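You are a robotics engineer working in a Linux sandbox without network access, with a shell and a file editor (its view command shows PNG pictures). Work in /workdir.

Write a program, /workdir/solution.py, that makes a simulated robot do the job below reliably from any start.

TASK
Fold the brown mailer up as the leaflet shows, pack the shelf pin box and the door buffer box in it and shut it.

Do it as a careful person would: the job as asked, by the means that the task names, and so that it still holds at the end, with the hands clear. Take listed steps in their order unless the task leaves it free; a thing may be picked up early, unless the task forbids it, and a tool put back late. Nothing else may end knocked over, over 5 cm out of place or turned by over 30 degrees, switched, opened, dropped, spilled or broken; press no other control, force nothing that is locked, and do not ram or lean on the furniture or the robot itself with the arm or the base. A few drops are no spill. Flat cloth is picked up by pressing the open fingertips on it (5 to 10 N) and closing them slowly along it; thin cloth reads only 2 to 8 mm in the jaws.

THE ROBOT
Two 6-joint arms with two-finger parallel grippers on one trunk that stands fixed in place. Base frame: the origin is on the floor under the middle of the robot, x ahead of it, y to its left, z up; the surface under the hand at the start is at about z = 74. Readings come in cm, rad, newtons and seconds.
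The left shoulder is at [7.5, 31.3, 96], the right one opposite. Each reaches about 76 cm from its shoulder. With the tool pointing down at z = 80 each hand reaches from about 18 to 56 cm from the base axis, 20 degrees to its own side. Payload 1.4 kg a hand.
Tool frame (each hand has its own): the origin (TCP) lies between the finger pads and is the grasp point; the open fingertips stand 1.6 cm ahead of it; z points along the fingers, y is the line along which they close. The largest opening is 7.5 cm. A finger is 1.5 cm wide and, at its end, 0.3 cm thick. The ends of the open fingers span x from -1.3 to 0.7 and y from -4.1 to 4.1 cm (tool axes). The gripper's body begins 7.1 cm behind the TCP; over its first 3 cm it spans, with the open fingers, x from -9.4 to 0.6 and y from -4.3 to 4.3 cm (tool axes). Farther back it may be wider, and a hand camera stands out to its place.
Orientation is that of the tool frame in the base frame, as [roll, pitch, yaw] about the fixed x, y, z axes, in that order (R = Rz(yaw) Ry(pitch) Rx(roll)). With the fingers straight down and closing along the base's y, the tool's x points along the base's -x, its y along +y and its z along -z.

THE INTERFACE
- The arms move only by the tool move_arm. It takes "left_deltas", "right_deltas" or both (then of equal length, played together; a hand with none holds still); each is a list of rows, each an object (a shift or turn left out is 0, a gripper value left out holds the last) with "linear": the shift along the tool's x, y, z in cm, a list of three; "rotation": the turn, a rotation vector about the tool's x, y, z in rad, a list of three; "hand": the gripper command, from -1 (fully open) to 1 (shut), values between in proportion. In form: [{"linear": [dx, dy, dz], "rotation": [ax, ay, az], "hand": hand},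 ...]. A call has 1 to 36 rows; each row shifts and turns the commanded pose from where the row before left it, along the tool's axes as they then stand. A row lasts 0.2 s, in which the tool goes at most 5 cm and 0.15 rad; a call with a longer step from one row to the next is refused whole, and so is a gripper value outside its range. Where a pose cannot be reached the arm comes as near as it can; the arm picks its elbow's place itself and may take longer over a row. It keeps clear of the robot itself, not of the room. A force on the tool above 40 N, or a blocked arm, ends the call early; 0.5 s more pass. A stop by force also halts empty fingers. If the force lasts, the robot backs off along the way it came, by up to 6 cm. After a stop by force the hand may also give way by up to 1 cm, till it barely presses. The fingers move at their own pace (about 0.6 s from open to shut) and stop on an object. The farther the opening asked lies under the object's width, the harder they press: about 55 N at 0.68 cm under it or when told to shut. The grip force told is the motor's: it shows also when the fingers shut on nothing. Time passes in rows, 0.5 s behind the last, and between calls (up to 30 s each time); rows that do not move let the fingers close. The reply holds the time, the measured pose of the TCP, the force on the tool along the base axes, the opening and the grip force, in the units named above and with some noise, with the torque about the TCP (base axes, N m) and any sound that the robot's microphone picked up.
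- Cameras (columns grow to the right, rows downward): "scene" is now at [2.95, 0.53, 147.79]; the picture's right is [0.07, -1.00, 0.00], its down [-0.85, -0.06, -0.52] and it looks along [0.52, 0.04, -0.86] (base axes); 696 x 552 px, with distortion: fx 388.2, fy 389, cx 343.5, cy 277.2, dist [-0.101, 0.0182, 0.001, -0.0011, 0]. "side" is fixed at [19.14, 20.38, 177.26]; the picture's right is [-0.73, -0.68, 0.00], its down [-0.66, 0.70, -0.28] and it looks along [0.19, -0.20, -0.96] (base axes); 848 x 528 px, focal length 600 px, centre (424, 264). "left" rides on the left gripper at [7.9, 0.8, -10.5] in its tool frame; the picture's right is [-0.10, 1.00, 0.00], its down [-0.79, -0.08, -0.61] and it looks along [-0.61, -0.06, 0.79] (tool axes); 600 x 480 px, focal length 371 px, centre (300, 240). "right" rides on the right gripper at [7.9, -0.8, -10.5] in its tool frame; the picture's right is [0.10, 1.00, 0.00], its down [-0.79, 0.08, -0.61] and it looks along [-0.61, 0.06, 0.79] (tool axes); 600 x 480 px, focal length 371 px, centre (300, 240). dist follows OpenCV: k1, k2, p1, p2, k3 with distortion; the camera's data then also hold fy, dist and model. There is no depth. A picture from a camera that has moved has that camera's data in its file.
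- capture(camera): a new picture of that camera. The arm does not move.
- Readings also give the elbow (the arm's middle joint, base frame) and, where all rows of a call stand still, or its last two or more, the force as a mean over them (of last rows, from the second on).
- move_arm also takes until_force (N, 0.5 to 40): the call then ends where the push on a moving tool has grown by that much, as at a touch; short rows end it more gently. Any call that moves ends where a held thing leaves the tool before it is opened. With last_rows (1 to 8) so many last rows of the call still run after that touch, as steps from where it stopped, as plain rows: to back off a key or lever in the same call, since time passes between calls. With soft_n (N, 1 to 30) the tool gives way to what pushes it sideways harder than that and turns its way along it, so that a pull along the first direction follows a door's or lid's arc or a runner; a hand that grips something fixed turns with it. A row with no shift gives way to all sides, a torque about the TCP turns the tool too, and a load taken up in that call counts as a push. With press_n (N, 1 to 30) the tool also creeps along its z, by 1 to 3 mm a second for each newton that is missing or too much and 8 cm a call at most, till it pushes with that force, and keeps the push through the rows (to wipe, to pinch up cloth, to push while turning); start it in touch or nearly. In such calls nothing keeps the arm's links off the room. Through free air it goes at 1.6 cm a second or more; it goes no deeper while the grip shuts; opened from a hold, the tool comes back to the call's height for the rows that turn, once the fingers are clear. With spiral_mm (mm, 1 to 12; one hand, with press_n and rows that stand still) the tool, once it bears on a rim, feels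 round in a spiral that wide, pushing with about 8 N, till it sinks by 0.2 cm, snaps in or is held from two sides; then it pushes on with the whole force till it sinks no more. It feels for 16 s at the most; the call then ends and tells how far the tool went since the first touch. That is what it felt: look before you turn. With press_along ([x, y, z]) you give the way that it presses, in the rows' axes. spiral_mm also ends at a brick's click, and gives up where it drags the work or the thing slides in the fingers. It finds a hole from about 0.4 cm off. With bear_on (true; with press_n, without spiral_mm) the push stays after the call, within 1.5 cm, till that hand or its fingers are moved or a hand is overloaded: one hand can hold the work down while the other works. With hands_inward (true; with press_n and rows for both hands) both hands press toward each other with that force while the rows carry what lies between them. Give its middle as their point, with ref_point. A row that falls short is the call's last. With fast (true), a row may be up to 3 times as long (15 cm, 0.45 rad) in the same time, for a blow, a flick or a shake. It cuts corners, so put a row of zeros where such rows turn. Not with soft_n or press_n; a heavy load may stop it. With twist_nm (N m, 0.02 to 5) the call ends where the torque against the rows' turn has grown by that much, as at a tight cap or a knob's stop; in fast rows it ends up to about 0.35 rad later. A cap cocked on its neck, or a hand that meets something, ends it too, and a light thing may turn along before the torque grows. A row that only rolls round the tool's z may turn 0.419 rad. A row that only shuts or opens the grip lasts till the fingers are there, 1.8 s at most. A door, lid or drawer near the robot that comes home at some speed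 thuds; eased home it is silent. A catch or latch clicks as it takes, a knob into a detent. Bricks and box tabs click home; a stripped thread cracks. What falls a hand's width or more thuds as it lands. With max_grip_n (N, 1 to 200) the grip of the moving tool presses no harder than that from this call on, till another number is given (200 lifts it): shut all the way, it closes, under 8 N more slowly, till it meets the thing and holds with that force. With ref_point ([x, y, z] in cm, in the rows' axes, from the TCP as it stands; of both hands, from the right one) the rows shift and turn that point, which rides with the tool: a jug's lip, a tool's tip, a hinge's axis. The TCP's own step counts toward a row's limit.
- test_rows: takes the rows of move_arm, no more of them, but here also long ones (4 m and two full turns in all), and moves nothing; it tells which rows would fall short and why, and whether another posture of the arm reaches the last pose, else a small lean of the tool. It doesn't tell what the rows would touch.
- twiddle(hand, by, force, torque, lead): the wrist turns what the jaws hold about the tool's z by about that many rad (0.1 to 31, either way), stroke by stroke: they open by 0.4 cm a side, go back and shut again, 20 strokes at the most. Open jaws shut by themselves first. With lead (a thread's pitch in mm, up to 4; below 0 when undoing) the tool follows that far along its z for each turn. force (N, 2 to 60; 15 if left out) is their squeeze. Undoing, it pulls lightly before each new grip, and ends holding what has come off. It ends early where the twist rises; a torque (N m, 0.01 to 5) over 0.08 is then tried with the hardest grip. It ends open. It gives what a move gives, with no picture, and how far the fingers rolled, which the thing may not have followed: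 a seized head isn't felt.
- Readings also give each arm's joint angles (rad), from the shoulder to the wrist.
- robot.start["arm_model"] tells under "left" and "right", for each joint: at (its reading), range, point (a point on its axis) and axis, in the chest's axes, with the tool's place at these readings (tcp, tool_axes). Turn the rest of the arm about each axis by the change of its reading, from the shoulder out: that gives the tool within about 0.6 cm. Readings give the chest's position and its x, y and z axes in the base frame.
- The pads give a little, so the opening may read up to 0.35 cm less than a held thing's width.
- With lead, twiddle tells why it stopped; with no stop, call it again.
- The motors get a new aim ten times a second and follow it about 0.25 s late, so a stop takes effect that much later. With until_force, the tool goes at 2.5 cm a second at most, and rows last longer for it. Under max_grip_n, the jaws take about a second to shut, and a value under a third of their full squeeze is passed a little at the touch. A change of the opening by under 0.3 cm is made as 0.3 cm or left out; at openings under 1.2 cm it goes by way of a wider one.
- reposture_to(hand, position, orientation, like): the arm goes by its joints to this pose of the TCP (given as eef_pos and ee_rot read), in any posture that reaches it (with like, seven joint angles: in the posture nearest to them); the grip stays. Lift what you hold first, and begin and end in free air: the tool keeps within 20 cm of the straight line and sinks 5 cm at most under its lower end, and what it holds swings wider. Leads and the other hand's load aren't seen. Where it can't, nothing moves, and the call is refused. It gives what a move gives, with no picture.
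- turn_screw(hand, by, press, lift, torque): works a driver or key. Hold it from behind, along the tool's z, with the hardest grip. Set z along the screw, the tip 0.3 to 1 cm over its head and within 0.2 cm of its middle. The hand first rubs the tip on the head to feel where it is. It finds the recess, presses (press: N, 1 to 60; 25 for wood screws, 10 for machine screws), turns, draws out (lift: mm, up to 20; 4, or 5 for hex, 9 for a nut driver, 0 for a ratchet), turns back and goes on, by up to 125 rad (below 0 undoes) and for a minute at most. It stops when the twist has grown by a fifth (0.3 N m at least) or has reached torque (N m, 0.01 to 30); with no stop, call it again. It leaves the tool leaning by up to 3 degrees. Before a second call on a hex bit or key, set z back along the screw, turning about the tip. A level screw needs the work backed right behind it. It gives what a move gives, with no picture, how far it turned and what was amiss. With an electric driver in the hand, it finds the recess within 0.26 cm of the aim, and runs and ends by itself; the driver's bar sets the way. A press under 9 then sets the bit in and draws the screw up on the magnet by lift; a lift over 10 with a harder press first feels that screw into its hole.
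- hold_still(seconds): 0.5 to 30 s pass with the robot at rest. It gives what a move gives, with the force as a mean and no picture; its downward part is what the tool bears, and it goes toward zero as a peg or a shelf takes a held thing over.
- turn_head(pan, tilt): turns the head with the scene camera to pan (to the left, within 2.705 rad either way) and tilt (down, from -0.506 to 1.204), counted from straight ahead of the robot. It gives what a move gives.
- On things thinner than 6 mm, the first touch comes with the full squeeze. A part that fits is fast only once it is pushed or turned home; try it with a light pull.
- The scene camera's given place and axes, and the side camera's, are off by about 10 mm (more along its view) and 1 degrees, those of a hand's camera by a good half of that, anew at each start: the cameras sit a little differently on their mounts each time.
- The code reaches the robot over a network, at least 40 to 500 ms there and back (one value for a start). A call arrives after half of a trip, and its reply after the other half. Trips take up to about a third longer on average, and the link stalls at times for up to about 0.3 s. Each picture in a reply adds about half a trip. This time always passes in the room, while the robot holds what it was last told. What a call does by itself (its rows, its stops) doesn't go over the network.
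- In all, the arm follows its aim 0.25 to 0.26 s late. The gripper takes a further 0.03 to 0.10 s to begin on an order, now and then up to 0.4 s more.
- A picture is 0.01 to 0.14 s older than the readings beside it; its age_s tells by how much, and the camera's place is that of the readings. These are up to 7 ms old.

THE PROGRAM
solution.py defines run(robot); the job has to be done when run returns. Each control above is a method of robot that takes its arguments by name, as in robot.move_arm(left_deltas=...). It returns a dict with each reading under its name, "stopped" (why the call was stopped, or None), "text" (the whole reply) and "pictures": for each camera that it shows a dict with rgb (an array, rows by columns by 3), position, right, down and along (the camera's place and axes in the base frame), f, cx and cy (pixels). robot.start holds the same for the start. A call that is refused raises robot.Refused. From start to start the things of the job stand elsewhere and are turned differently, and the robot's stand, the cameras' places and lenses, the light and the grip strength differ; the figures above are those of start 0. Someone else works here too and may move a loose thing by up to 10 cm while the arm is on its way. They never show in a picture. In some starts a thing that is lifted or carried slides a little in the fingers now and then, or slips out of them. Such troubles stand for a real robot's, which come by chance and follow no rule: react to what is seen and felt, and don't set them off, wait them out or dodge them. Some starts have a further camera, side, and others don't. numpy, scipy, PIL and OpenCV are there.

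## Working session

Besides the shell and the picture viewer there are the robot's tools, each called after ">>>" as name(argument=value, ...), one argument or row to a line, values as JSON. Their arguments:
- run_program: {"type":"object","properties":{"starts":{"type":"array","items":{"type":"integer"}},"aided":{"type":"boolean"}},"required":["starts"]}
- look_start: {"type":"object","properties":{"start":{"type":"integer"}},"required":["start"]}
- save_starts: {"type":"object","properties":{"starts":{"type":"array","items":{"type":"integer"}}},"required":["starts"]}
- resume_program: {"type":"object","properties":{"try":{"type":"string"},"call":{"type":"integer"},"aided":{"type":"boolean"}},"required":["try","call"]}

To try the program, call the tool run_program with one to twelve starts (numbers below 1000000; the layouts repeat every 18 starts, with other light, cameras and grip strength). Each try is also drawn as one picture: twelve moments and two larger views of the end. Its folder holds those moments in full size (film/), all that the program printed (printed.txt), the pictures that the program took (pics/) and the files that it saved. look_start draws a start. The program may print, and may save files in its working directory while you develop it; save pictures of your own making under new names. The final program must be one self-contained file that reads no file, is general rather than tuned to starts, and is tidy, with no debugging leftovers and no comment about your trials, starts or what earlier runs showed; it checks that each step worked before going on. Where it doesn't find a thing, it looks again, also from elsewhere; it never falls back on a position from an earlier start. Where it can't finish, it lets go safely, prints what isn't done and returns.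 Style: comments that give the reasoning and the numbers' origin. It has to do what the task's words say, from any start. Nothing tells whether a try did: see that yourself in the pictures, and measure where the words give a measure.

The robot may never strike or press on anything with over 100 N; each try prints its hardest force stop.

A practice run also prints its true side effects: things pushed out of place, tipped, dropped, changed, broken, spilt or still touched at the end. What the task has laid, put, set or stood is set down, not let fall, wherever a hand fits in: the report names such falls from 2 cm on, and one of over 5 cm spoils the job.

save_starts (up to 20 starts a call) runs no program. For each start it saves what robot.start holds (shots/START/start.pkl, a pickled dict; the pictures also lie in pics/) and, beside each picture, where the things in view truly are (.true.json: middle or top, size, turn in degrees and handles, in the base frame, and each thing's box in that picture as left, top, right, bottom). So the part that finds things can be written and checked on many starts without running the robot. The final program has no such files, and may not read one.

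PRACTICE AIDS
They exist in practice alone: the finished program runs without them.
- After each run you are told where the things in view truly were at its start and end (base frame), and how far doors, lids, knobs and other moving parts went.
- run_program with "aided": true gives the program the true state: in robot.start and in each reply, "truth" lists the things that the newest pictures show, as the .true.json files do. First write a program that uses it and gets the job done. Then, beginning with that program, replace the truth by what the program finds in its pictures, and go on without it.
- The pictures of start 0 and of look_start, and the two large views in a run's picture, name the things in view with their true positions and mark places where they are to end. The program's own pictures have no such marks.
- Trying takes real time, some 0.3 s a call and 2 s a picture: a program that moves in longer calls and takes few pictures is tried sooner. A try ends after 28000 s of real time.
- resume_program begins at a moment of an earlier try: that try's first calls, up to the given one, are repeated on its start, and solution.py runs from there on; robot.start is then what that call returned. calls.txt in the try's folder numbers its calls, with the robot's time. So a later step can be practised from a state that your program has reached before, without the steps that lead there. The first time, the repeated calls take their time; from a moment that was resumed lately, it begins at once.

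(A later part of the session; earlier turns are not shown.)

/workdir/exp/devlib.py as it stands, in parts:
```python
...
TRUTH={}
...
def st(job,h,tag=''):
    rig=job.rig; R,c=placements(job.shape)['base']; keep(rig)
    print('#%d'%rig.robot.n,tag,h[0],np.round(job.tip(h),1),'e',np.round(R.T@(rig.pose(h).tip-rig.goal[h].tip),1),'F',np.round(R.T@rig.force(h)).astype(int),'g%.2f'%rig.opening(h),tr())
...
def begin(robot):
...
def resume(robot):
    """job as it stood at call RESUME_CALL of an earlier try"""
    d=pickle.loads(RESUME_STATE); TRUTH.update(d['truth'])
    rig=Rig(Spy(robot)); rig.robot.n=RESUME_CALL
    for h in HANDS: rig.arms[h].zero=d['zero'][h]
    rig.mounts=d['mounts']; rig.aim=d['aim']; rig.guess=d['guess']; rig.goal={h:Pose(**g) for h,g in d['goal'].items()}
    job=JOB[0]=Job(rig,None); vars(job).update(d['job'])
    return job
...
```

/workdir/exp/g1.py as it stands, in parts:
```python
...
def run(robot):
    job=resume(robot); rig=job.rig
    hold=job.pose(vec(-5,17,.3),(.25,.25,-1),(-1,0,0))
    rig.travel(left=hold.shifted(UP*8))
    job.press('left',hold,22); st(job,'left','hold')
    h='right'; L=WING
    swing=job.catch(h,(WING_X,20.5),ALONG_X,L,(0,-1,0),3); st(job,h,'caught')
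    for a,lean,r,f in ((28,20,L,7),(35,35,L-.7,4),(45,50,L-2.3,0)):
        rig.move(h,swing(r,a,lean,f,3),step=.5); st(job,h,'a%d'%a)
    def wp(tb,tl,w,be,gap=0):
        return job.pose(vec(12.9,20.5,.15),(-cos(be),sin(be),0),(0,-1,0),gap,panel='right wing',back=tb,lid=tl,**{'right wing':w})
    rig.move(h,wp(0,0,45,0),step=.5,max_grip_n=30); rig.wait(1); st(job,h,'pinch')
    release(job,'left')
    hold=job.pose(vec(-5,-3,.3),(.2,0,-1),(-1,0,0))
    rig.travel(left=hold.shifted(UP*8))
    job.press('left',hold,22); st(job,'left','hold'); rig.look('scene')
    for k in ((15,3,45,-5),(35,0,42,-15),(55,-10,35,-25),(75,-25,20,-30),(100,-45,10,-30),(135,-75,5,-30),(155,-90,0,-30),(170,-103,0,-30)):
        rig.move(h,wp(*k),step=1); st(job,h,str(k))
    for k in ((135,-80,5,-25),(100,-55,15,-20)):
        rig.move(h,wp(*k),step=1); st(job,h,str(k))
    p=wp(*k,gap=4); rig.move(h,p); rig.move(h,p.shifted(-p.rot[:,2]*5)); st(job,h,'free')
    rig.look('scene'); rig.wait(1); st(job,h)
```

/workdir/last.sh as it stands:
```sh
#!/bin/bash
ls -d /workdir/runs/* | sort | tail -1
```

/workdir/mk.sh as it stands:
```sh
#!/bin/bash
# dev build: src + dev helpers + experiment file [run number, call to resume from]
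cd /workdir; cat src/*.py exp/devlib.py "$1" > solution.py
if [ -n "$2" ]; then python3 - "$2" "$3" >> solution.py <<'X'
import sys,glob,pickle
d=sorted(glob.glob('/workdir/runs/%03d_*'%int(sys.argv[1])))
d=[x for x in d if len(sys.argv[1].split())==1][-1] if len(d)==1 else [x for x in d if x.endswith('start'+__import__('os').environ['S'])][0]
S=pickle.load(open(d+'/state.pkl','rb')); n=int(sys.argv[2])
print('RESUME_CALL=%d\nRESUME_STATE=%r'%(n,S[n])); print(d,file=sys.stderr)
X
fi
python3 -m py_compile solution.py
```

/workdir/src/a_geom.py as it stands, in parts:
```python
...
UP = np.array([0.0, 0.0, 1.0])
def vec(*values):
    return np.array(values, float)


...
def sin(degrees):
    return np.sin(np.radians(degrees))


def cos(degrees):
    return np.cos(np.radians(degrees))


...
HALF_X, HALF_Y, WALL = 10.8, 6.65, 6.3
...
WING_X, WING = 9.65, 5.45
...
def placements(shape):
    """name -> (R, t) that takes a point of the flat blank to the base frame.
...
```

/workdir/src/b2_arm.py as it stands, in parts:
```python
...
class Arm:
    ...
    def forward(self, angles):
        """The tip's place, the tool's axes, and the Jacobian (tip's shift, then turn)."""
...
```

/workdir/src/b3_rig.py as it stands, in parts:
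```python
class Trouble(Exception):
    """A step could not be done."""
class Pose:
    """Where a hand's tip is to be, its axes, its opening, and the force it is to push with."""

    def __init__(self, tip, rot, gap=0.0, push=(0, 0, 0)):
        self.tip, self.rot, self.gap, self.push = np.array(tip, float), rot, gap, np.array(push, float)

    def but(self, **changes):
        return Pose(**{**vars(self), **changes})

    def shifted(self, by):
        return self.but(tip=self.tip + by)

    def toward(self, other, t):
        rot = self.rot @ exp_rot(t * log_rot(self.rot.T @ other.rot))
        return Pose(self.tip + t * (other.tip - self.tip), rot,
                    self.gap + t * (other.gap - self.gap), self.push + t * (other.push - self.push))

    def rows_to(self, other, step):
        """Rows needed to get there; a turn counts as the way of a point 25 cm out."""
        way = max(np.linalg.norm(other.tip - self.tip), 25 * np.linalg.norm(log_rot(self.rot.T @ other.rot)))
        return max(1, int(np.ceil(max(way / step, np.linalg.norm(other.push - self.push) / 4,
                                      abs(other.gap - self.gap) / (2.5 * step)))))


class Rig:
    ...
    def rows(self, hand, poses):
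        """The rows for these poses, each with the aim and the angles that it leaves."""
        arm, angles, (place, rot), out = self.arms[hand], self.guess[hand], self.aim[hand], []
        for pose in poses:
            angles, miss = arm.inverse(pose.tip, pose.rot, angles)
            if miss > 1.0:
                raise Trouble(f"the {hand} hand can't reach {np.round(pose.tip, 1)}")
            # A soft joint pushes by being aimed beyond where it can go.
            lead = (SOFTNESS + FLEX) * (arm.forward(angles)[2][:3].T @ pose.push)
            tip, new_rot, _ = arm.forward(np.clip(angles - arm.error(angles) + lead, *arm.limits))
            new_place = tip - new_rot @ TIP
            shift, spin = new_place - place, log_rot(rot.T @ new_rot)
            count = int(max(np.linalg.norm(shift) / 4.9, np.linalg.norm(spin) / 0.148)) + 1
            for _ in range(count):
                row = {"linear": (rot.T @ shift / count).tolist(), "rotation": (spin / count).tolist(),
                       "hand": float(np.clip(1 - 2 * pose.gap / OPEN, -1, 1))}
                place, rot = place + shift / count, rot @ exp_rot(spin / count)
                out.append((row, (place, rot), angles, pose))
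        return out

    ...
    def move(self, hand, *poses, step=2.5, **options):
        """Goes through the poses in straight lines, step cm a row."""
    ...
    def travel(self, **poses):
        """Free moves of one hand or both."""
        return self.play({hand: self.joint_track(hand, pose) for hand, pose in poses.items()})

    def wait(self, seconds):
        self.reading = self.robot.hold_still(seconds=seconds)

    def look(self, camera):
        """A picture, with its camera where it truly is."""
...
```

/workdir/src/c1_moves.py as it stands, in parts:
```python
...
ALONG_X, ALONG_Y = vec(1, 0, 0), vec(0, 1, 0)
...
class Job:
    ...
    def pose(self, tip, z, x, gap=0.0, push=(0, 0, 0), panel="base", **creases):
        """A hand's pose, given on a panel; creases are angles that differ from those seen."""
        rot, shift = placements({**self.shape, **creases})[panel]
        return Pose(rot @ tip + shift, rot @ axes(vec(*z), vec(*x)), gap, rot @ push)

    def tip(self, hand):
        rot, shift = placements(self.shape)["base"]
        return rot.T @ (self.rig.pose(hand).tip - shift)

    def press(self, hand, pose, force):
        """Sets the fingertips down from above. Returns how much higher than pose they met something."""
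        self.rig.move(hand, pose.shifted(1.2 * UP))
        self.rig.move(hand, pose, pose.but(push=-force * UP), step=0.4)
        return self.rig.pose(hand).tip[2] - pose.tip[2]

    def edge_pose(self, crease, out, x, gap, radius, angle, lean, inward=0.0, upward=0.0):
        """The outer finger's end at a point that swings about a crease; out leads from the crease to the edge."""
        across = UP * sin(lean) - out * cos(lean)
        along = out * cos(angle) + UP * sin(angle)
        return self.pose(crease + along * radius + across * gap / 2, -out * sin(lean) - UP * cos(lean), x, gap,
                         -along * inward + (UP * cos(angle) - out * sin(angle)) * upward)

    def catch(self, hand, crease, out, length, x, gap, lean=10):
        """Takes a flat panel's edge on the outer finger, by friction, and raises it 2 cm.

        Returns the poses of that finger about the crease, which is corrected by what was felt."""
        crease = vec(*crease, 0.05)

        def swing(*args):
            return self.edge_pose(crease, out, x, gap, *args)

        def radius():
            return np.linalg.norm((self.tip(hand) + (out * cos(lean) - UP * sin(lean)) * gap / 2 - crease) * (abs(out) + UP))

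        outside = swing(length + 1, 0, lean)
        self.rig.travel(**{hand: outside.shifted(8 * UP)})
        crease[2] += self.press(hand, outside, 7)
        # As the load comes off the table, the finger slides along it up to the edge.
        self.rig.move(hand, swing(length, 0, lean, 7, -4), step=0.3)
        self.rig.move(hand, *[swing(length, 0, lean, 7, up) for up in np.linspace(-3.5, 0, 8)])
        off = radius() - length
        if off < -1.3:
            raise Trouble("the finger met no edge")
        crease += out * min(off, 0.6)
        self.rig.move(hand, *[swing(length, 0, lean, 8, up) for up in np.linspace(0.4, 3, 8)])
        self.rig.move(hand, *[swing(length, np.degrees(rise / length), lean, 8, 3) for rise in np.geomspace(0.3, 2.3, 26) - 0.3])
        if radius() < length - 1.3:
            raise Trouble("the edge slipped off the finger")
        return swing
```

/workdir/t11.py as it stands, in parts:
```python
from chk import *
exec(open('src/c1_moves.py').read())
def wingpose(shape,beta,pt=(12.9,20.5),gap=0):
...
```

>>> resume_program(
  try="019_start4",
  call=23,
  aided=true,
)

```text
start 4: the program ran to its end; ended at 131 s after 34 calls; force stops 0; side effects: spares is still touched; picture: runs/022_start4/film.png
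truly, at the start (base frame, cm): brown mailer middle [30.3, -1.3, 74.1], turned -91.0 degrees; shelf pin box middle [39.8, 30.0, 74.9], turned -76.0 degrees; brown mailer inside top [30.7, -1.3, 74.3], turned -91.0 degrees; door buffer box middle [21.1, -36.4, 74.9], turned 23.0 degrees; brown mailer left outer wall middle [30.6, 12.7, 74.1], turned to 0.0 degrees (shut 90.0, open 0.0); brown mailer right outer wall middle [29.9, -15.3, 74.1], turned to 0.0 degrees (shut 90.0, open 0.0); brown mailer left wall top middle [30.7, 16.2, 74.1], turned to 0.0 degrees (shut 90.0, open 0.0); brown mailer right wall top middle [29.8, -18.8, 74.1], turned to 0.0 degrees (shut 90.0, open 0.0); brown mailer left inner wall middle [30.8, 19.6, 74.1], turned to 0.0 degrees (shut 90.0, open 0.0); brown mailer right back ear middle [39.6, -15.0, 74.1], turned to 0.0 degrees (shut 90.0, open 0.0); brown mailer left back ear middle [40.3, 12.0, 74.1], turned to 0.0 degrees (shut 90.0, open 0.0); brown mailer right inner wall middle [29.7, -22.2, 74.1], turned to 0.0 degrees (shut 90.0, open 0.0); brown mailer left front ear middle [20.9, 12.4, 74.1], turned to -0.0 degrees (shut 90.0, open 0.0); brown mailer right front ear middle [20.3, -14.5, 74.1], turned to -0.0 degrees (shut 90.0, open 0.0); brown mailer back wall middle [40.1, -1.5, 74.1], turned to -0.0 degrees (shut 90.0, open 0.0); brown mailer front wall middle [20.5, -1.0, 74.1], turned to 0.0 degrees (shut 90.0, open 0.0)
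truly, at the end (base frame, cm): brown mailer middle [30.3, -1.3, 74.1], turned -91.0 degrees; shelf pin box middle [39.8, 30.0, 74.9], turned -76.0 degrees; brown mailer inside top [30.7, -1.3, 74.3], turned -91.0 degrees; door buffer box middle [21.1, -36.4, 74.9], turned 23.0 degrees; brown mailer front wall middle [20.5, -1.0, 74.2], turned to 0.0 degrees (shut 90.0, open 0.0); brown mailer left outer wall middle [30.6, 12.7, 74.2], turned to 0.0 degrees (shut 90.0, open 0.0); brown mailer left front ear middle [20.9, 12.4, 74.2], turned to 0.0 degrees (shut 90.0, open 0.0); brown mailer left wall top middle [30.7, 16.2, 74.2], turned to -0.0 degrees (shut 90.0, open 0.0); brown mailer back wall middle [40.1, -1.5, 74.1], turned to -0.0 degrees (shut 90.0, open 0.0); brown mailer left back ear middle [40.3, 12.0, 74.2], turned to 0.0 degrees (shut 90.0, open 0.0); brown mailer left inner wall middle [30.8, 19.6, 74.2], turned to -0.0 degrees (shut 90.0, open 0.0); brown mailer right back ear middle [39.6, -15.0, 74.2], turned to 0.0 degrees (shut 90.0, open 0.0); brown mailer right lid wing middle [49.6, -13.8, 74.3], turned to 3.2 degrees (shut 90.0, open 0.0); brown mailer right wall top middle [29.8, -18.8, 74.2], turned to -0.0 degrees (shut 90.0, open 0.0); brown mailer right inner wall middle [29.7, -22.2, 74.2], turned to -0.0 degrees (shut 90.0, open 0.0); brown mailer right outer wall middle [29.9, -15.3, 74.2], turned to 0.0 degrees (shut 90.0, open 0.0)
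truly, parts that move: brown mailer left outer wall turns from 90 (shut) to 0 (open) degrees: 0 at the start, 0 to 0 on the way, 0 at the end; brown mailer right outer wall turns from 90 (shut) to 0 (open) degrees: 0 at the start, 0 to 0 on the way, 0 at the end; brown mailer left wall top turns from 90 (shut) to 0 (open) degrees: 0 at the start, 0 to 0 on the way, -0 at the end; brown mailer right wall top turns from 90 (shut) to 0 (open) degrees: 0 at the start, 0 to 0 on the way, -0 at the end; brown mailer left inner wall turns from 90 (shut) to 0 (open) degrees: 0 at the start, 0 to 0 on the way, -0 at the end; brown mailer right back ear turns from 90 (shut) to 0 (open) degrees: 0 at the start, 0 to 0 on the way, 0 at the end; brown mailer left back ear turns from 90 (shut) to 0 (open) degrees: 0 at the start, 0 to 0 on the way, 0 at the end; brown mailer right inner wall turns from 90 (shut) to 0 (open) degrees: 0 at the start, 0 to 0 on the way, -0 at the end
```

```bash
cd /workdir && d=$(./last.sh); echo $d; cat $d/log.txt | cut -c1-260
```

```text
/workdir/runs/022_start4
#26 hold l [-5.1 16.9  0.3] e [-0.1 -0.1 -0. ] F [ 0  0 26] g0.00 T 30.3 -1.3 -91.0 
#33 caught r [13.2 20.4  1.4] e [ 0.2 -0.1 -0.5] F [ 8  1 -2] g3.04 T 30.3 -1.3 -91.0 rw=15
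#34 a28 r [10.6 20.4  3.3] e [-2.2 -0.1  0.5] F [-1  4 -1] g2.97 T 30.3 -1.3 -91.0 rw=3
#35 a35 r [10.9 20.4  4. ] e [-1.2 -0.1  0.6] F [ 0 -5  1] g2.97 T 30.3 -1.3 -91.0 rw=3
#36 a45 r [10.1 20.5  3.9] e [-0.6 -0.   0.8] F [1 1 0] g2.97 T 30.3 -1.3 -91.0 rw=3
#38 pinch r [11.8 20.5  2.6] e [-0.1  0.   0.1] F [-1 -3  1] g0.00 T 30.3 -1.3 -91.0 rw=3
#42 hold l [-5.  -3.1  0.4] e [-0.  -0.1  0.1] F [ 0  0 25] g0.00 T 30.3 -1.3 -91.0 rw=3
#44 (15, 3, 45, -5) r [11.9 19.   6.1] e [-0.  -0.2 -0.2] F [-1 -1 -2] g0.00 T 30.3 -1.3 -91.0 rw=3
#45 (35, 0, 42, -15) r [12.3 16.6  9.5] e [ 0.2 -0.1 -0.4] F [-1  0 -2] g0.00 T 30.3 -1.3 -91.0 rw=3
#46 (55, -10, 35, -25) r [12.5 14.2 11.6] e [ 0.2 -0.  -0.4] F [ 0  1 -2] g0.00 T 30.3 -1.3 -91.0 rw=3
#47 (75, -25, 20, -30) r [12.8 12.1 12.6] e [ 0.1 -0.1 -0.1] F [-1 -4  0] g0.00 T 30.3 -1.3 -91.0 rw=3
#48 (100, -45, 10, -30) r [13.   9.3 12.5] e [ 0.1 -0.1 -0.4] F [ 1  4 -1] g0.00 T 30.3 -1.3 -91.0 rw=3
#49 (135, -75, 5, -30) r [13.   5.5 11. ] e [ 0.2 -0.3 -0.3] F [ 0  4 -1] g0.00 T 30.3 -1.3 -91.0 rw=3
#50 (155, -90, 0, -30) r [13.1  3.9  9.6] e [ 0.2 -0.2 -0.1] F [1 1 0] g0.00 T 30.3 -1.3 -91.0 rw=3
#51 (170, -103, 0, -30) r [13.   3.2  8. ] e [ 0.1 -0.2 -0.1] F [ 2  4 -2] g0.00 T 30.3 -1.3 -91.0 rw=3
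#52 (135, -80, 5, -25) r [13.   6.  10.8] e [ 0.1 -0.3 -0.2] F [-1 -3  1] g0.00 T 30.3 -1.3 -91.0 rw=3
#53 (100, -55, 15, -20) r [12.9 10.  12.1] e [ 0.1 -0.3 -0.2] F [ 2  4 -2] g0.00 T 30.3 -1.3 -91.0 rw=3
#55 free r [17.2 10.6 14.6] e [-0.1 -0.   0.2] F [-2 -2  1] g4.00 T 30.3 -1.3 -91.0 rw=3
#57  r [17.2 10.6 14.6] e [-0.1 -0.1  0.2] F [ 0 -1  1] g4.00 T 30.3 -1.3 -91.0 rw=3
```

```bash
cd /workdir && python3 - <<'E'
s=open('src/c1_moves.py').read()
i=s.index('    def catch(')
s=s[:i]+'''    def catch(self, hand, crease, out, length, x, top=50, lean=9):
        """Raises a flat panel by its edge, by friction, and lets it spring back to half of that.

        Returns the crease, corrected by what was felt."""
        crease = vec(*crease, 0.05)

        def swing(radius, angle, *push):
            return self.edge_pose(crease, out, x, 0, radius + 0.3, angle, lean, *push)

        def shortfall():
            return length + 0.3 - np.linalg.norm((self.tip(hand) - crease) * (abs(out) + UP))

        outside = swing(length + 1, 0)
        self.rig.travel(**{hand: outside.shifted(8 * UP)})
        crease[2] += self.press(hand, outside, 7)
        # As the load comes off the table, the finger slides along it up to the edge.
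        self.rig.move(hand, swing(length, 0, 7, -4), step=0.3)
        self.rig.move(hand, *[swing(length, 0, 7, up) for up in np.linspace(-3.5, 0, 8)])
        st(self,hand,'edge')
        if shortfall() > 1.3:
            raise Trouble("the finger met no edge")
        crease -= out * max(shortfall(), -0.6)
        path=[swing(length, 0, 8, up) for up in (1, 2, 3)]+[swing(length, angle, np.interp(angle,(20,top),(8,5)), 3) for angle in np.geomspace(5, top + 5, 30) - 5]
        for k in range(0,33,DEV_N):
            self.rig.move(hand, *path[k:k+DEV_N]); st(self,hand,'up')
        caught = shortfall() < 1.0
        self.rig.move(hand, swing(length + 2, top - 20), step=0.4)
        if not caught:
            raise Trouble("the edge slipped off the finger")
        return crease
'''
open('src/c1_moves.py','w').write(s)
s=open('exp/g1.py').read()
i=s.index("    hold=job.pose(vec(-5,17"); j=s.index("    def wp(")
s=s[:i]+'''    h='right'; L=WING
    crease=job.catch(h,(WING_X,20.5),ALONG_X,L,(0,-1,0)); st(job,h,'caught')
    under=lambda r,a,lean=45: job.edge_pose(crease,ALONG_X,(0,-1,0),4,r,a,lean)
    rig.move(h,under(L+1.5,5),step=1.5); st(job,h,'low')
    rig.move(h,under(L-1.8,9),step=.5); st(job,h,'under')
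'''+s[j:]
s=s.replace("rig.move(h,wp(0,0,45,0),step=.5,max_grip_n=30); rig.wait(1)","rig.move(h,wp(0,0,45,0,.8),step=.4); rig.move(h,wp(0,0,45,0),max_grip_n=30); rig.wait(1)")
s=s.replace("st(job,h,'pinch')","st(job,h,'pinch')\n    if TRUTH['right wing']['now']<20: return")
s='DEV_N=33\n'+s
open('exp/g1.py','w').write(s)
E
./mk.sh exp/g1.py 22 26
```

```text
/workdir/runs/022_start4
```

>>> resume_program(
  try="022_start4",
  call=26,
  aided=true,
)

```text
start 4: the program ran to its end; ended at 130 s after 31 calls; force stops 0; side effects: spares is still touched; picture: runs/023_start4/film.png
truly, at the start (base frame, cm): brown mailer middle [30.3, -1.3, 74.1], turned -91.0 degrees; shelf pin box middle [39.8, 30.0, 74.9], turned -76.0 degrees; brown mailer inside top [30.7, -1.3, 74.3], turned -91.0 degrees; door buffer box middle [21.1, -36.4, 74.9], turned 23.0 degrees; brown mailer left outer wall middle [30.6, 12.7, 74.1], turned to 0.0 degrees (shut 90.0, open 0.0); brown mailer right outer wall middle [29.9, -15.3, 74.1], turned to 0.0 degrees (shut 90.0, open 0.0); brown mailer left wall top middle [30.7, 16.2, 74.1], turned to 0.0 degrees (shut 90.0, open 0.0); brown mailer right wall top middle [29.8, -18.8, 74.1], turned to 0.0 degrees (shut 90.0, open 0.0); brown mailer left inner wall middle [30.8, 19.6, 74.1], turned to 0.0 degrees (shut 90.0, open 0.0); brown mailer right back ear middle [39.6, -15.0, 74.1], turned to 0.0 degrees (shut 90.0, open 0.0); brown mailer left back ear middle [40.3, 12.0, 74.1], turned to 0.0 degrees (shut 90.0, open 0.0); brown mailer right inner wall middle [29.7, -22.2, 74.1], turned to 0.0 degrees (shut 90.0, open 0.0); brown mailer left front ear middle [20.9, 12.4, 74.1], turned to -0.0 degrees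 (shut 90.0, open 0.0); brown mailer right front ear middle [20.3, -14.5, 74.1], turned to -0.0 degrees (shut 90.0, open 0.0); brown mailer back wall middle [40.1, -1.5, 74.1], turned to -0.0 degrees (shut 90.0, open 0.0); brown mailer front wall middle [20.5, -1.0, 74.1], turned to 0.0 degrees (shut 90.0, open 0.0)
truly, at the end (base frame, cm): brown mailer middle [28.7, -0.8, 74.1], turned -96.0 degrees; shelf pin box middle [39.8, 30.0, 74.9], turned -76.0 degrees; brown mailer inside top [29.1, -0.8, 74.3], turned -96.0 degrees; door buffer box middle [21.1, -36.4, 74.9], turned 23.0 degrees; brown mailer front wall middle [19.0, 0.2, 74.2], turned to 1.2 degrees (shut 90.0, open 0.0); brown mailer left outer wall middle [30.1, 13.2, 74.2], turned to 0.6 degrees (shut 90.0, open 0.0); brown mailer right lid wing middle [44.0, -14.3, 82.5], turned to 14.7 degrees (shut 90.0, open 0.0); brown mailer left front ear middle [20.4, 13.6, 74.2], turned to 0.3 degrees (shut 90.0, open 0.0); brown mailer back wall middle [37.5, -1.6, 76.5], turned to 47.5 degrees (shut 90.0, open 0.0); brown mailer left wall top middle [30.5, 16.6, 74.2], turned to -0.0 degrees (shut 90.0, open 0.0); brown mailer left back ear middle [38.7, 11.8, 76.4], turned to 0.2 degrees (shut 90.0, open 0.0); brown mailer right back ear middle [36.1, -15.0, 76.4], turned to 0.0 degrees (shut 90.0, open 0.0); brown mailer left inner wall middle [30.8, 20.1, 74.2], turned to -0.0 degrees (shut 90.0, open 0.0); brown mailer right outer wall middle [27.4, -14.7, 74.2], turned to 0.2 degrees (shut 90.0, open 0.0); brown mailer lid middle [45.3, -2.4, 81.9], turned to -19.4 degrees (shut 90.0, open 0.0); brown mailer right front ear middle [17.8, -13.2, 74.2], turned to -0.0 degrees (shut 90.0, open 0.0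)
truly, parts that move: brown mailer left outer wall turns from 90 (shut) to 0 (open) degrees: 0 at the start, 0 to 0.6 on the way, 0.6 at the end; brown mailer right outer wall turns from 90 (shut) to 0 (open) degrees: 0 at the start, 0 to 0.2 on the way, 0.2 at the end; brown mailer left wall top turns from 90 (shut) to 0 (open) degrees: 0 at the start, 0 to 0 on the way, -0 at the end; brown mailer right wall top turns from 90 (shut) to 0 (open) degrees: 0 at the start, 0 to 0 on the way, -0 at the end; brown mailer left inner wall turns from 90 (shut) to 0 (open) degrees: 0 at the start, 0 to 0 on the way, -0 at the end; brown mailer right back ear turns from 90 (shut) to 0 (open) degrees: 0 at the start, 0 to 0 on the way, 0 at the end; brown mailer left back ear turns from 90 (shut) to 0 (open) degrees: 0 at the start, 0 to 0.2 on the way, 0.2 at the end; brown mailer right inner wall turns from 90 (shut) to 0 (open) degrees: 0 at the start, 0 to 0 on the way, -0 at the end
```

```bash
cd /workdir && d=$(./last.sh); echo $d; cat $d/log.txt | cut -c1-260
```

```text
/workdir/runs/023_start4
#31 edge r [15.1 20.2 -0.2] e [-0.3 -0.3  0.1] F [ 7 -4  0] g0.00 T 30.3 -1.3 -91.0 
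#32 up r [11.  20.6  4.5] e [-2.   0.1  0.3] F [ 1 -6  1] g0.00 T 30.3 -1.3 -91.0 rw=4
#33 caught r [15.7 20.4  3.6] e [-0.3 -0.1 -0. ] F [ 2 -7  1] g0.00 T 30.3 -1.3 -91.0 rw=4
#34 low r [14.7 20.4  1.8] e [-0.1 -0.1  0. ] F [-2 -6  2] g4.00 T 30.3 -1.3 -91.0 rw=4
#35 under r [12.1 20.3  1.3] e [ 0.6 -0.2 -0.4] F [4 7 0] g4.00 T 30.3 -1.3 -91.0 rw=15
#38 pinch r [12.  20.4  2.2] e [ 0.  -0.1 -0.3] F [ 0 -5 -1] g0.22 T 30.3 -1.3 -91.0 rw=46
#42 hold l [-5.2 -3.2  0.3] e [-0.2 -0.2  0. ] F [ 1 -1 27] g0.00 T 30.3 -1.2 -91.0 rw=45
#44 (15, 3, 45, -5) r [11.9 19.3  6. ] e [-0.   0.1 -0.3] F [-1  7 -6] g0.22 T 30.3 -1.2 -91.0 back=14 lid=3 rw=46
#45 (35, 0, 42, -15) r [12.2 16.8  9.2] e [ 0.1  0.1 -0.7] F [-1  6 -6] g0.22 T 30.3 -1.3 -92.0 back=30 lid=4 rw=44
#46 (55, -10, 35, -25) r [12.6 14.6 11.1] e [ 0.3  0.4 -0.9] F [-1  5 -6] g0.24 T 30.3 -1.3 -92.0 back=43 lid=2 rw=37
#47 (75, -25, 20, -30) r [13.3 13.1 11.7] e [ 0.6  0.8 -1.1] F [-2 -4 -5] g0.24 T 30.3 -1.3 -92.0 back=52 lid=2 rw=22
#48 (100, -45, 10, -30) r [13.4 12.1 12.2] e [ 0.6  2.7 -0.7] F [ 2 10  4] g0.25 T 30.2 -1.3 -92.0 back=60 lid=3 rw=11
#49 (135, -75, 5, -30) r [12.6 10.1 12.6] e [-0.3  4.4  1.3] F [13 12 20] g0.27 T 29.8 -0.9 -92.0 back=66 lid=8 rw=6
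#50 (155, -90, 0, -30) r [11.6  8.5 12.6] e [-1.3  4.3  2.9] F [15 11 25] g0.27 T 29.4 -0.3 -92.0 back=75 lid=2
#51 (170, -103, 0, -30) r [11.2  6.7 12.1] e [-1.7  3.3  3.9] F [16  7 26] g0.29 T 29.4 -0.3 -92.0 back=91 lid=-15
#52 (135, -80, 5, -25) r [11.9  7.5 11.5] e [-1.   1.3  0.5] F [-8 -2  2] g0.24 T 29.3 -0.4 -93.0 back=95 lid=-34 rw=2
#53 (100, -55, 15, -20) r [13.1  9.7 10.8] e [ 0.3 -0.6 -1.5] F [-5 -8 -9] g0.24 T 28.7 -0.8 -96.0 back=67 lid=-20 rw=14
#55 free r [17.3 10.5 14.3] e [ 0.  -0.1 -0.1] F [-3 -5  1] g4.05 T 28.7 -0.8 -96.0 back=48 lid=-19 rw=15
#57  r [17.3 10.5 14.3] e [ 0.  -0.1 -0.1] F [-2 -3  0] g4.05 T 28.7 -0.8 -96.0 back=48 lid=-19 rw=15
```

```bash
cd /workdir
cat > exp/g4.py <<'E'
DEV_N=33
def elastic(a): return np.sign(a)*min(.47*abs(a)+3,73,abs(a))
def run(robot):
    job=resume(robot); rig=job.rig; h='right'
    job.shape.update(x=job.shape['x']-1.6,y=job.shape['y']+.4,yaw=job.shape['yaw']-5)
    def wp(tb,tl,w,be,k,gap=0):
        p=job.pose(vec(12.9,20.5,.15),(-cos(be),sin(be),0),(0,-1,0),gap,panel='right wing',back=tb,lid=tl,**{'right wing':w})
        R,c=placements(job.shape)['base']; P=R.T@(p.tip-c)
        arms=np.array([P[1:]-(HALF_Y,0),P[1:]-(HALF_Y+WALL*cos(tb),WALL*sin(tb))])
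        M=k*vec(min(elastic(tb),tb-48),.92*max(elastic(tl),tl+19))
        F=np.linalg.solve(arms[:,::-1]*[-1,1],M)
        return p.but(push=R@vec(0,*F))
    for q in ((70,-25,15,-25),(85,-35,10,-30),(100,-45,10,-35),(120,-58,10,-40),(140,-75,10,-45),(155,-88,10,-48),(172,-103,10,-50)):
        p=wp(*q,.7); rig.move(h,p,step=1,max_grip_n=200); st(job,h,str(q)+str(np.round(placements(job.shape)['base'][0].T@p.push)))
    for k in (.85,1):
        p=wp(*q,k); rig.move(h,p,step=1); st(job,h,str(k))
    for q,k in (((150,-90,10,-45),.5),((125,-72,10,-40),.25),((99,-52,10,-35),0)):
        rig.move(h,wp(*q,k),step=1); st(job,h,str(q))
    p=wp(*q,0,gap=4); rig.move(h,p); rig.move(h,p.shifted(-p.rot[:,2]*5)); st(job,h,'free')
    rig.look('scene'); rig.wait(1); st(job,h)
E
./mk.sh exp/g4.py 23 53
```

```text
/workdir/runs/023_start4
```

>>> resume_program(
  try="023_start4",
  call=53,
  aided=true,
)

```text
start 4: the program ran to its end; ended at 148 s after 16 calls; force stops 0; side effects: spares is still touched; picture: runs/024_start4/film.png
truly, at the start (base frame, cm): brown mailer middle [30.3, -1.3, 74.1], turned -91.0 degrees; shelf pin box middle [39.8, 30.0, 74.9], turned -76.0 degrees; brown mailer inside top [30.7, -1.3, 74.3], turned -91.0 degrees; door buffer box middle [21.1, -36.4, 74.9], turned 23.0 degrees; brown mailer left outer wall middle [30.6, 12.7, 74.1], turned to 0.0 degrees (shut 90.0, open 0.0); brown mailer right outer wall middle [29.9, -15.3, 74.1], turned to 0.0 degrees (shut 90.0, open 0.0); brown mailer left wall top middle [30.7, 16.2, 74.1], turned to 0.0 degrees (shut 90.0, open 0.0); brown mailer right wall top middle [29.8, -18.8, 74.1], turned to 0.0 degrees (shut 90.0, open 0.0); brown mailer left inner wall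 middle [30.8, 19.6, 74.1], turned to 0.0 degrees (shut 90.0, open 0.0); brown mailer right back ear middle [39.6, -15.0, 74.1], turned to 0.0 degrees (shut 90.0, open 0.0); brown mailer left back ear middle [40.3, 12.0, 74.1], turned to 0.0 degrees (shut 90.0, open 0.0); brown mailer right inner wall middle [29.7, -22.2, 74.1], turned to 0.0 degrees (shut 90.0, open 0.0); brown mailer left front ear middle [20.9, 12.4, 74.1], turned to -0.0 degrees (shut 90.0, open 0.0); brown mailer right front ear middle [20.3, -14.5, 74.1], turned to -0.0 degrees (shut 90.0, open 0.0); brown mailer back wall middle [40.1, -1.5, 74.1], turned to -0.0 degrees (shut 90.0, open 0.0); brown mailer front wall middle [20.5, -1.0, 74.1], turned to 0.0 degrees (shut 90.0, open 0.0)
truly, at the end (base frame, cm): brown mailer middle [28.3, -1.1, 74.1], turned -98.0 degrees; shelf pin box middle [39.8, 30.0, 74.9], turned -76.0 degrees; brown mailer inside top [28.7, -1.1, 74.3], turned -98.0 degrees; door buffer box middle [21.1, -36.4, 74.9], turned 23.0 degrees; brown mailer right lid wing middle [38.9, -14.7, 85.1], turned to 13.4 degrees (shut 90.0, open 0.0); brown mailer front wall middle [18.6, 0.3, 74.2], turned to 1.2 degrees (shut 90.0, open 0.0); brown mailer left outer wall middle [30.3, 12.8, 74.2], turned to 0.0 degrees (shut 90.0, open 0.0); brown mailer left front ear middle [20.7, 13.7, 74.3], turned to 0.7 degrees (shut 90.0, open 0.0); brown mailer back wall middle [35.4, -2.1, 77.3], turned to 80.4 degrees (shut 90.0, open 0.0); brown mailer left wall top middle [30.8, 16.2, 74.2], turned to -0.0 degrees (shut 90.0, open 0.0); brown mailer left back ear middle [38.7, 10.7, 76.9], turned to -29.1 degrees (shut 90.0, open 0.0); brown mailer right back ear middle [34.9, -15.3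, 76.9], turned to -29.1 degrees (shut 90.0, open 0.0); brown mailer left inner wall middle [31.3, 19.6, 74.2], turned to -0.0 degrees (shut 90.0, open 0.0); brown mailer lid middle [40.8, -2.9, 84.6], turned to -40.1 degrees (shut 90.0, open 0.0); brown mailer tuck flap middle [47.8, -3.9, 90.6], turned to 0.0 degrees (shut 90.0, open 0.0); brown mailer left lid wing middle [42.7, 9.0, 84.7], turned to 0.2 degrees (shut 90.0, open 0.0)
truly, parts that move: brown mailer left outer wall turns from 90 (shut) to 0 (open) degrees: 0 at the start, 0 to 0.8 on the way, 0 at the end; brown mailer right outer wall turns from 90 (shut) to 0 (open) degrees: 0 at the start, 0 to 0.1 on the way, 0 at the end; brown mailer left wall top turns from 90 (shut) to 0 (open) degrees: 0 at the start, 0 to 0 on the way, -0 at the end; brown mailer right wall top turns from 90 (shut) to 0 (open) degrees: 0 at the start, 0 to 0 on the way, 0 at the end; brown mailer left inner wall turns from 90 (shut) to 0 (open) degrees: 0 at the start, 0 to 0 on the way, -0 at the end; brown mailer right back ear turns from 90 (shut) to 0 (open) degrees: 0 at the start, -62 to 0 on the way, -29.1 at the end; brown mailer left back ear turns from 90 (shut) to 0 (open) degrees: 0 at the start, -62 to 0.2 on the way, -29.1 at the end; brown mailer right inner wall turns from 90 (shut) to 0 (open) degrees: 0 at the start, 0 to 0 on the way, -0 at the end
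```

```bash
cd /workdir && d=$(./last.sh); echo $d; cat $d/log.txt | cut -c1-260
```

```text
/workdir/runs/024_start4
#54 (70, -25, 15, -25)[ 0. -7. -9.] r [13.3 12.2 10.4] e [ 0.5 -1.4 -1.6] F [-8 -6 -5] g0.21 T 28.3 -1.0 -98.0 back=65 lid=-20 rw=16
#55 (85, -35, 10, -30)[  0.  -7. -12.] r [13.3 11.1 10.8] e [ 0.5 -0.5 -1.7] F [-6  6 -5] g0.21 T 28.3 -1.0 -98.0 back=71 lid=-21 rw=10
#56 (100, -45, 10, -35)[  0.  -6. -14.] r [13.3  9.6 11.5] e [ 0.5  0.1 -1.4] F [-2  6  0] g0.21 T 28.3 -1.1 -98.0 back=81 lid=-24 rw=10
#57 (120, -58, 10, -40)[  0.  -3. -14.] r [13.2  7.3 11.9] e [ 0.4  0.7 -0.7] F [1 5 5] g0.21 T 28.3 -1.1 -98.0 back=95 lid=-30 rw=9
#58 (140, -75, 10, -45)[ -0.  -2. -14.] r [13.2  4.5 11. ] e [ 0.3  0.  -0.3] F [ 4  3 10] g0.21 T 28.3 -1.1 -98.0 back=120 lid=-55 rw=9
#59 (155, -88, 10, -48)[  0.  -1. -14.] r [13.2  3.   9.9] e [ 0.3 -0.4 -0.1] F [ 6  2 10] g0.21 T 28.3 -1.0 -98.0 back=137 lid=-71 rbe=-4 rw=9 lbe=-4
#60 (172, -103, 10, -50)[  0.   0. -14.] r [13.1  2.1  9. ] e [ 0.3 -0.5  0.7] F [12  1 26] g0.22 T 28.3 -1.0 -98.0 back=148 lid=-81 rbe=-27 rw=9 lbe=-27
#61 0.85 r [13.1  1.7  8.4] e [ 0.3 -0.9  0.1] F [ 5 -1 14] g0.22 T 28.3 -1.0 -98.0 back=154 lid=-87 rbe=-55 rw=9 lbe=-55
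#62 1 r [13.2  1.5  8.1] e [ 0.3 -1.  -0.1] F [ 2 -1 13] g0.22 T 28.3 -1.0 -98.0 back=156 lid=-89 rbe=-62 rw=8 lbe=-62
#63 (150, -90, 10, -45) r [13.4  3.6  9.6] e [ 0.5 -0.9 -0.5] F [-4 -3  5] g0.21 T 28.3 -1.0 -98.0 back=136 lid=-76 rbe=-29 rw=9 lbe=-29
#64 (125, -72, 10, -40) r [13.5  6.8 11. ] e [ 0.6 -0.4 -0.7] F [-3 -4  1] g0.21 T 28.3 -1.0 -98.0 back=107 lid=-52 rbe=-29 rw=10 lbe=-29
#65 (99, -52, 10, -35) r [13.7 10.1 10.9] e [ 0.8 -0.3 -1.4] F [-7 -8 -8] g0.21 T 28.3 -1.1 -98.0 back=80 lid=-30 rbe=-29 rw=10 lbe=-29
#67 free r [16.8 11.9 15. ] e [-0.1  0.   0.2] F [-2 -5  0] g4.00 T 28.3 -1.1 -98.0 back=80 lid=-40 rbe=-29 rw=13 lbe=-29
#69  r [16.8 11.9 15. ] e [-0.1  0.   0.2] F [-1 -5  0] g4.00 T 28.3 -1.1 -98.0 back=80 lid=-40 rbe=-29 rw=13 lbe=-29
```

```bash
cd /workdir
python3 - <<'E'
s=open('src/b3_rig.py').read()
s=s.replace('''    """Where a hand's tip is to be, its axes, its opening, and the force it is to push with."""

    def __init__(self, tip, rot, gap=0.0, push=(0, 0, 0)):
        self.tip, self.rot, self.gap, self.push = np.array(tip, float), rot, gap, np.array(push, float)
''','''    """Where a hand's tip is to be, its axes, its opening, and its push (N) and twist (N cm) there."""

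    def __init__(self, tip, rot, gap=0.0, push=(0, 0, 0), twist=(0, 0, 0)):
        self.tip, self.rot, self.gap, self.push, self.twist = vec(*tip), rot, gap, vec(*push), vec(*twist)
''')
s=s.replace('''        return Pose(self.tip + t * (other.tip - self.tip), rot,
                    self.gap + t * (other.gap - self.gap), self.push + t * (other.push - self.push))
''','''        return Pose(rot=rot, **{name: value + t * (vars(other)[name] - value)
                                for name, value in vars(self).items() if name != "rot"})
''')
s=s.replace("(arm.forward(angles)[2][:3].T @ pose.push)","(arm.forward(angles)[2].T @ np.r_[pose.push, pose.twist])")
open('src/b3_rig.py','w').write(s)
E
cat > exp/g4.py <<'E'
DEV_N=33
def run(robot):
    job=resume(robot); rig=job.rig; h='right'
    def wp(tb,tl,w,be,Mw=0,Ml=0,Mg=None,gap=0):
        p=job.pose(vec(12.9,20.5,.15),(-cos(be),sin(be),0),(0,-1,0),gap,panel='right wing',back=tb,lid=tl,**{'right wing':w})
        R,c=placements(job.shape)['base']; P=R.T@(p.tip-c)
        arms=np.array([P[1:]-(HALF_Y,0),P[1:]-(HALF_Y+WALL*cos(tb),WALL*sin(tb))])[:,::-1]*[-1,1]
        A=np.c_[arms,[10,10]]  # least effort: 10 Ncm of twist count as 1 N
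        u=np.linalg.lstsq(A,vec(Mw,Ml),rcond=None)[0]
        return p.but(push=R@vec(0,*u[:2]),twist=R@vec(u[2]*10,0,0))
    def go(q,**kw):
        p=wp(*q); rig.move(h,p,step=1,**kw); R=placements(job.shape)['base'][0]
        st(job,h,str(q)+str(np.round(R.T@p.push)[1:])+'%.0f'%(R.T@p.twist)[0])
    for q in ((15,5,45,-5,40,20),(45,6,40,-15,42,20),(85,6,30,-22,42,20),(50,3,35,-25,5,0)): go(q,max_grip_n=20)
    for q in ((48,-10,35,-25,0,-35),(52,-28,35,-25,5,-40),(75,-38,25,-28,30,-40),(100,-48,15,-33,42,-40),(135,-70,10,-42,45,-40),(168,-98,10,-50,60,-40)): go(q,max_grip_n=200)
    for q in ((140,-80,10,-42,25,-25),(95,-48,15,-33,0,0)): go(q)
    p=wp(*q,gap=4); rig.move(h,p); rig.move(h,p.shifted(-p.rot[:,2]*5)); st(job,h,'free')
    rig.look('scene'); rig.wait(1); st(job,h)
E
./mk.sh exp/g4.py 23 42
```

```text
/workdir/runs/023_start4
```

>>> resume_program(
  try="023_start4",
  call=42,
  aided=true,
)

```text
start 4: the program ran to its end; ended at 141 s after 16 calls; force stops 0; side effects: spares is still touched; picture: runs/025_start4/film.png
truly, at the start (base frame, cm): brown mailer middle [30.3, -1.3, 74.1], turned -91.0 degrees; shelf pin box middle [39.8, 30.0, 74.9], turned -76.0 degrees; brown mailer inside top [30.7, -1.3, 74.3], turned -91.0 degrees; door buffer box middle [21.1, -36.4, 74.9], turned 23.0 degrees; brown mailer left outer wall middle [30.6, 12.7, 74.1], turned to 0.0 degrees (shut 90.0, open 0.0); brown mailer right outer wall middle [29.9, -15.3, 74.1], turned to 0.0 degrees (shut 90.0, open 0.0); brown mailer left wall top middle [30.7, 16.2, 74.1], turned to 0.0 degrees (shut 90.0, open 0.0); brown mailer right wall top middle [29.8, -18.8, 74.1], turned to 0.0 degrees (shut 90.0, open 0.0); brown mailer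 left inner wall middle [30.8, 19.6, 74.1], turned to 0.0 degrees (shut 90.0, open 0.0); brown mailer right back ear middle [39.6, -15.0, 74.1], turned to 0.0 degrees (shut 90.0, open 0.0); brown mailer left back ear middle [40.3, 12.0, 74.1], turned to 0.0 degrees (shut 90.0, open 0.0); brown mailer right inner wall middle [29.7, -22.2, 74.1], turned to 0.0 degrees (shut 90.0, open 0.0); brown mailer left front ear middle [20.9, 12.4, 74.1], turned to -0.0 degrees (shut 90.0, open 0.0); brown mailer right front ear middle [20.3, -14.5, 74.1], turned to -0.0 degrees (shut 90.0, open 0.0); brown mailer back wall middle [40.1, -1.5, 74.1], turned to -0.0 degrees (shut 90.0, open 0.0); brown mailer front wall middle [20.5, -1.0, 74.1], turned to 0.0 degrees (shut 90.0, open 0.0)
truly, at the end (base frame, cm): brown mailer middle [29.9, -1.3, 74.1], turned -93.0 degrees; shelf pin box middle [39.8, 30.0, 74.9], turned -76.0 degrees; brown mailer inside top [30.3, -1.3, 74.3], turned -93.0 degrees; door buffer box middle [21.1, -36.4, 74.9], turned 23.0 degrees; brown mailer right lid wing middle [41.3, -13.9, 85.4], turned to 18.8 degrees (shut 90.0, open 0.0); brown mailer front wall middle [20.2, -0.8, 74.2], turned to 0.0 degrees (shut 90.0, open 0.0); brown mailer left outer wall middle [30.7, 12.7, 74.1], turned to 0.0 degrees (shut 90.0, open 0.0); brown mailer left front ear middle [21.0, 12.7, 74.2], turned to 0.2 degrees (shut 90.0, open 0.0); brown mailer back wall middle [37.0, -1.7, 77.3], turned to 81.8 degrees (shut 90.0, open 0.0); brown mailer left wall top middle [30.9, 16.1, 74.2], turned to -0.0 degrees (shut 90.0, open 0.0); brown mailer left back ear middle [39.4, 11.1, 76.9], turned to -35.2 degrees (shut 90.0, open 0.0); brown mailer right back ear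 middle [38.0, -14.7, 76.9], turned to -35.2 degrees (shut 90.0, open 0.0); brown mailer left inner wall middle [31.1, 19.6, 74.2], turned to -0.0 degrees (shut 90.0, open 0.0); brown mailer lid middle [42.3, -2.0, 84.7], turned to -40.4 degrees (shut 90.0, open 0.0); brown mailer tuck flap middle [49.3, -2.4, 90.8], turned to 0.0 degrees (shut 90.0, open 0.0); brown mailer left lid wing middle [43.1, 10.0, 84.8], turned to 0.2 degrees (shut 90.0, open 0.0)
truly, parts that move: brown mailer left outer wall turns from 90 (shut) to 0 (open) degrees: 0 at the start, 0 to 0.2 on the way, 0 at the end; brown mailer right outer wall turns from 90 (shut) to 0 (open) degrees: 0 at the start, 0 to 0 on the way, 0 at the end; brown mailer left wall top turns from 90 (shut) to 0 (open) degrees: 0 at the start, 0 to 0 on the way, -0 at the end; brown mailer right wall top turns from 90 (shut) to 0 (open) degrees: 0 at the start, 0 to 0 on the way, -0 at the end; brown mailer left inner wall turns from 90 (shut) to 0 (open) degrees: 0 at the start, 0 to 0 on the way, -0 at the end; brown mailer right back ear turns from 90 (shut) to 0 (open) degrees: 0 at the start, -40.5 to 0 on the way, -35.2 at the end; brown mailer left back ear turns from 90 (shut) to 0 (open) degrees: 0 at the start, -40.5 to 0.2 on the way, -35.2 at the end; brown mailer right inner wall turns from 90 (shut) to 0 (open) degrees: 0 at the start, 0 to 0 on the way, -0 at the end
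```

```bash
cd /workdir && d=$(./last.sh); echo $d; cat $d/log.txt | cut -c1-260
```

```text
/workdir/runs/025_start4
#43 (15, 5, 45, -5, 40, 20)[-1.  3.]-3 r [11.8 19.   6.3] e [-0.1 -0.1 -0.3] F [ 0  7 -5] g0.25 T 30.3 -1.2 -91.0 back=16 lid=3 rw=45
#44 (45, 6, 40, -15, 42, 20)[-2.  3.]-5 r [12.1 14.2 11.4] e [-0.  -0.  -0.3] F [ 0  7 -3] g0.25 T 30.3 -1.3 -92.0 back=44 lid=5 rw=41
#45 (85, 6, 30, -22, 42, 20)[-3.  0.]-6 r [12.6  5.5 13.8] e [ 0.1  0.1 -0.2] F [3 4 0] g0.25 T 30.3 -1.3 -92.0 back=82 lid=7 rw=32
#46 (50, 3, 35, -25, 5, 0)[-1.  1.]-6 r [12.4 13.4 11.8] e [ 0.1 -0.3 -0.3] F [ 0 -6 -2] g0.25 T 30.3 -1.2 -91.0 back=51 rw=36
#47 (48, -10, 35, -25, 0, -35)[-4.  4.]-78 r [12.4 15.3 10.6] e [ 0.1 -0.3 -0.4] F [-1 -5 -5] g0.22 T 30.3 -1.2 -91.0 back=49 lid=-13 rw=38
#48 (52, -28, 35, -25, 5, -40)[-7.  3.]-92 r [12.6 16.4  9.3] e [ 0.3 -0.3 -0.6] F [-1 -5 -6] g0.22 T 30.2 -1.3 -92.0 back=48 lid=-27 rw=39
#49 (75, -38, 25, -28, 30, -40)[-12.  -1.]-104 r [13.  12.5 11.3] e [ 0.4 -1.  -0.6] F [ 3 11 -1] g0.22 T 30.0 -1.3 -93.0 back=80 lid=-49 rw=30
#50 (100, -48, 15, -33, 42, -40)[-12.  -7.]-92 r [13.3  8.2 12.1] e [ 0.6 -1.3 -0.7] F [ 3 10  1] g0.22 T 29.9 -1.3 -93.0 back=105 lid=-58 rw=19
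#51 (135, -70, 10, -42, 45, -40)[ -7. -12.]-56 r [13.5  3.8 11. ] e [ 0.7 -1.  -0.7] F [4 6 6] g0.21 T 29.9 -1.3 -93.0 back=135 lid=-74 rw=12
#52 (168, -98, 10, -50, 60, -40)[ -2. -16.]-21 r [13.6  1.8  9.3] e [ 0.7 -0.7  0.6] F [14  3 27] g0.22 T 29.9 -1.3 -93.0 back=152 lid=-84 rbe=-40 rw=11 lbe=-40
#53 (140, -80, 10, -42, 25, -25)[-4. -7.]-26 r [13.8  3.8 10.3] e [ 1.  -1.3 -0.7] F [-2 -3  4] g0.21 T 29.9 -1.3 -93.0 back=140 lid=-81 rbe=-35 rw=11 lbe=-35
#54 (95, -48, 15, -33, 0, 0)[0. 0.]0 r [13.7  9.9 12. ] e [ 0.9 -0.7 -0.6] F [2 0 1] g0.21 T 29.9 -1.3 -93.0 back=87 lid=-40 rbe=-35 rw=16 lbe=-35
#56 free r [16.7 11.9 15.5] e [-0.2  0.2  0.2] F [-2 -6  0] g4.00 T 29.9 -1.3 -93.0 back=82 lid=-40 rbe=-35 rw=19 lbe=-35
#58  r [16.7 11.9 15.5] e [-0.2  0.2  0.3] F [-1 -3  0] g4.00 T 29.9 -1.3 -93.0 back=82 lid=-40 rbe=-35 rw=19 lbe=-35
```

```bash
cd /workdir && ls runs/025_start4/pics | tail -8; ls runs/025_start4/film; python3 - <<'E'
import cv2,glob
im=cv2.imread(sorted(glob.glob('runs/025_start4/pics/*scene.png'))[-1])
cv2.imwrite('v/a.png',cv2.resize(im[100:440,130:570],None,fx=2,fy=2,interpolation=cv2.INTER_CUBIC))
E
```

```text
079_scene.json
079_scene.png
00_53s.png
01_58s.png
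02_71s.png
03_81s.png
04_87s.png
05_93s.png
06_104s.png
07_110s.png
08_119s.png
09_126s.png
10_139s.png
11_141s.png
```

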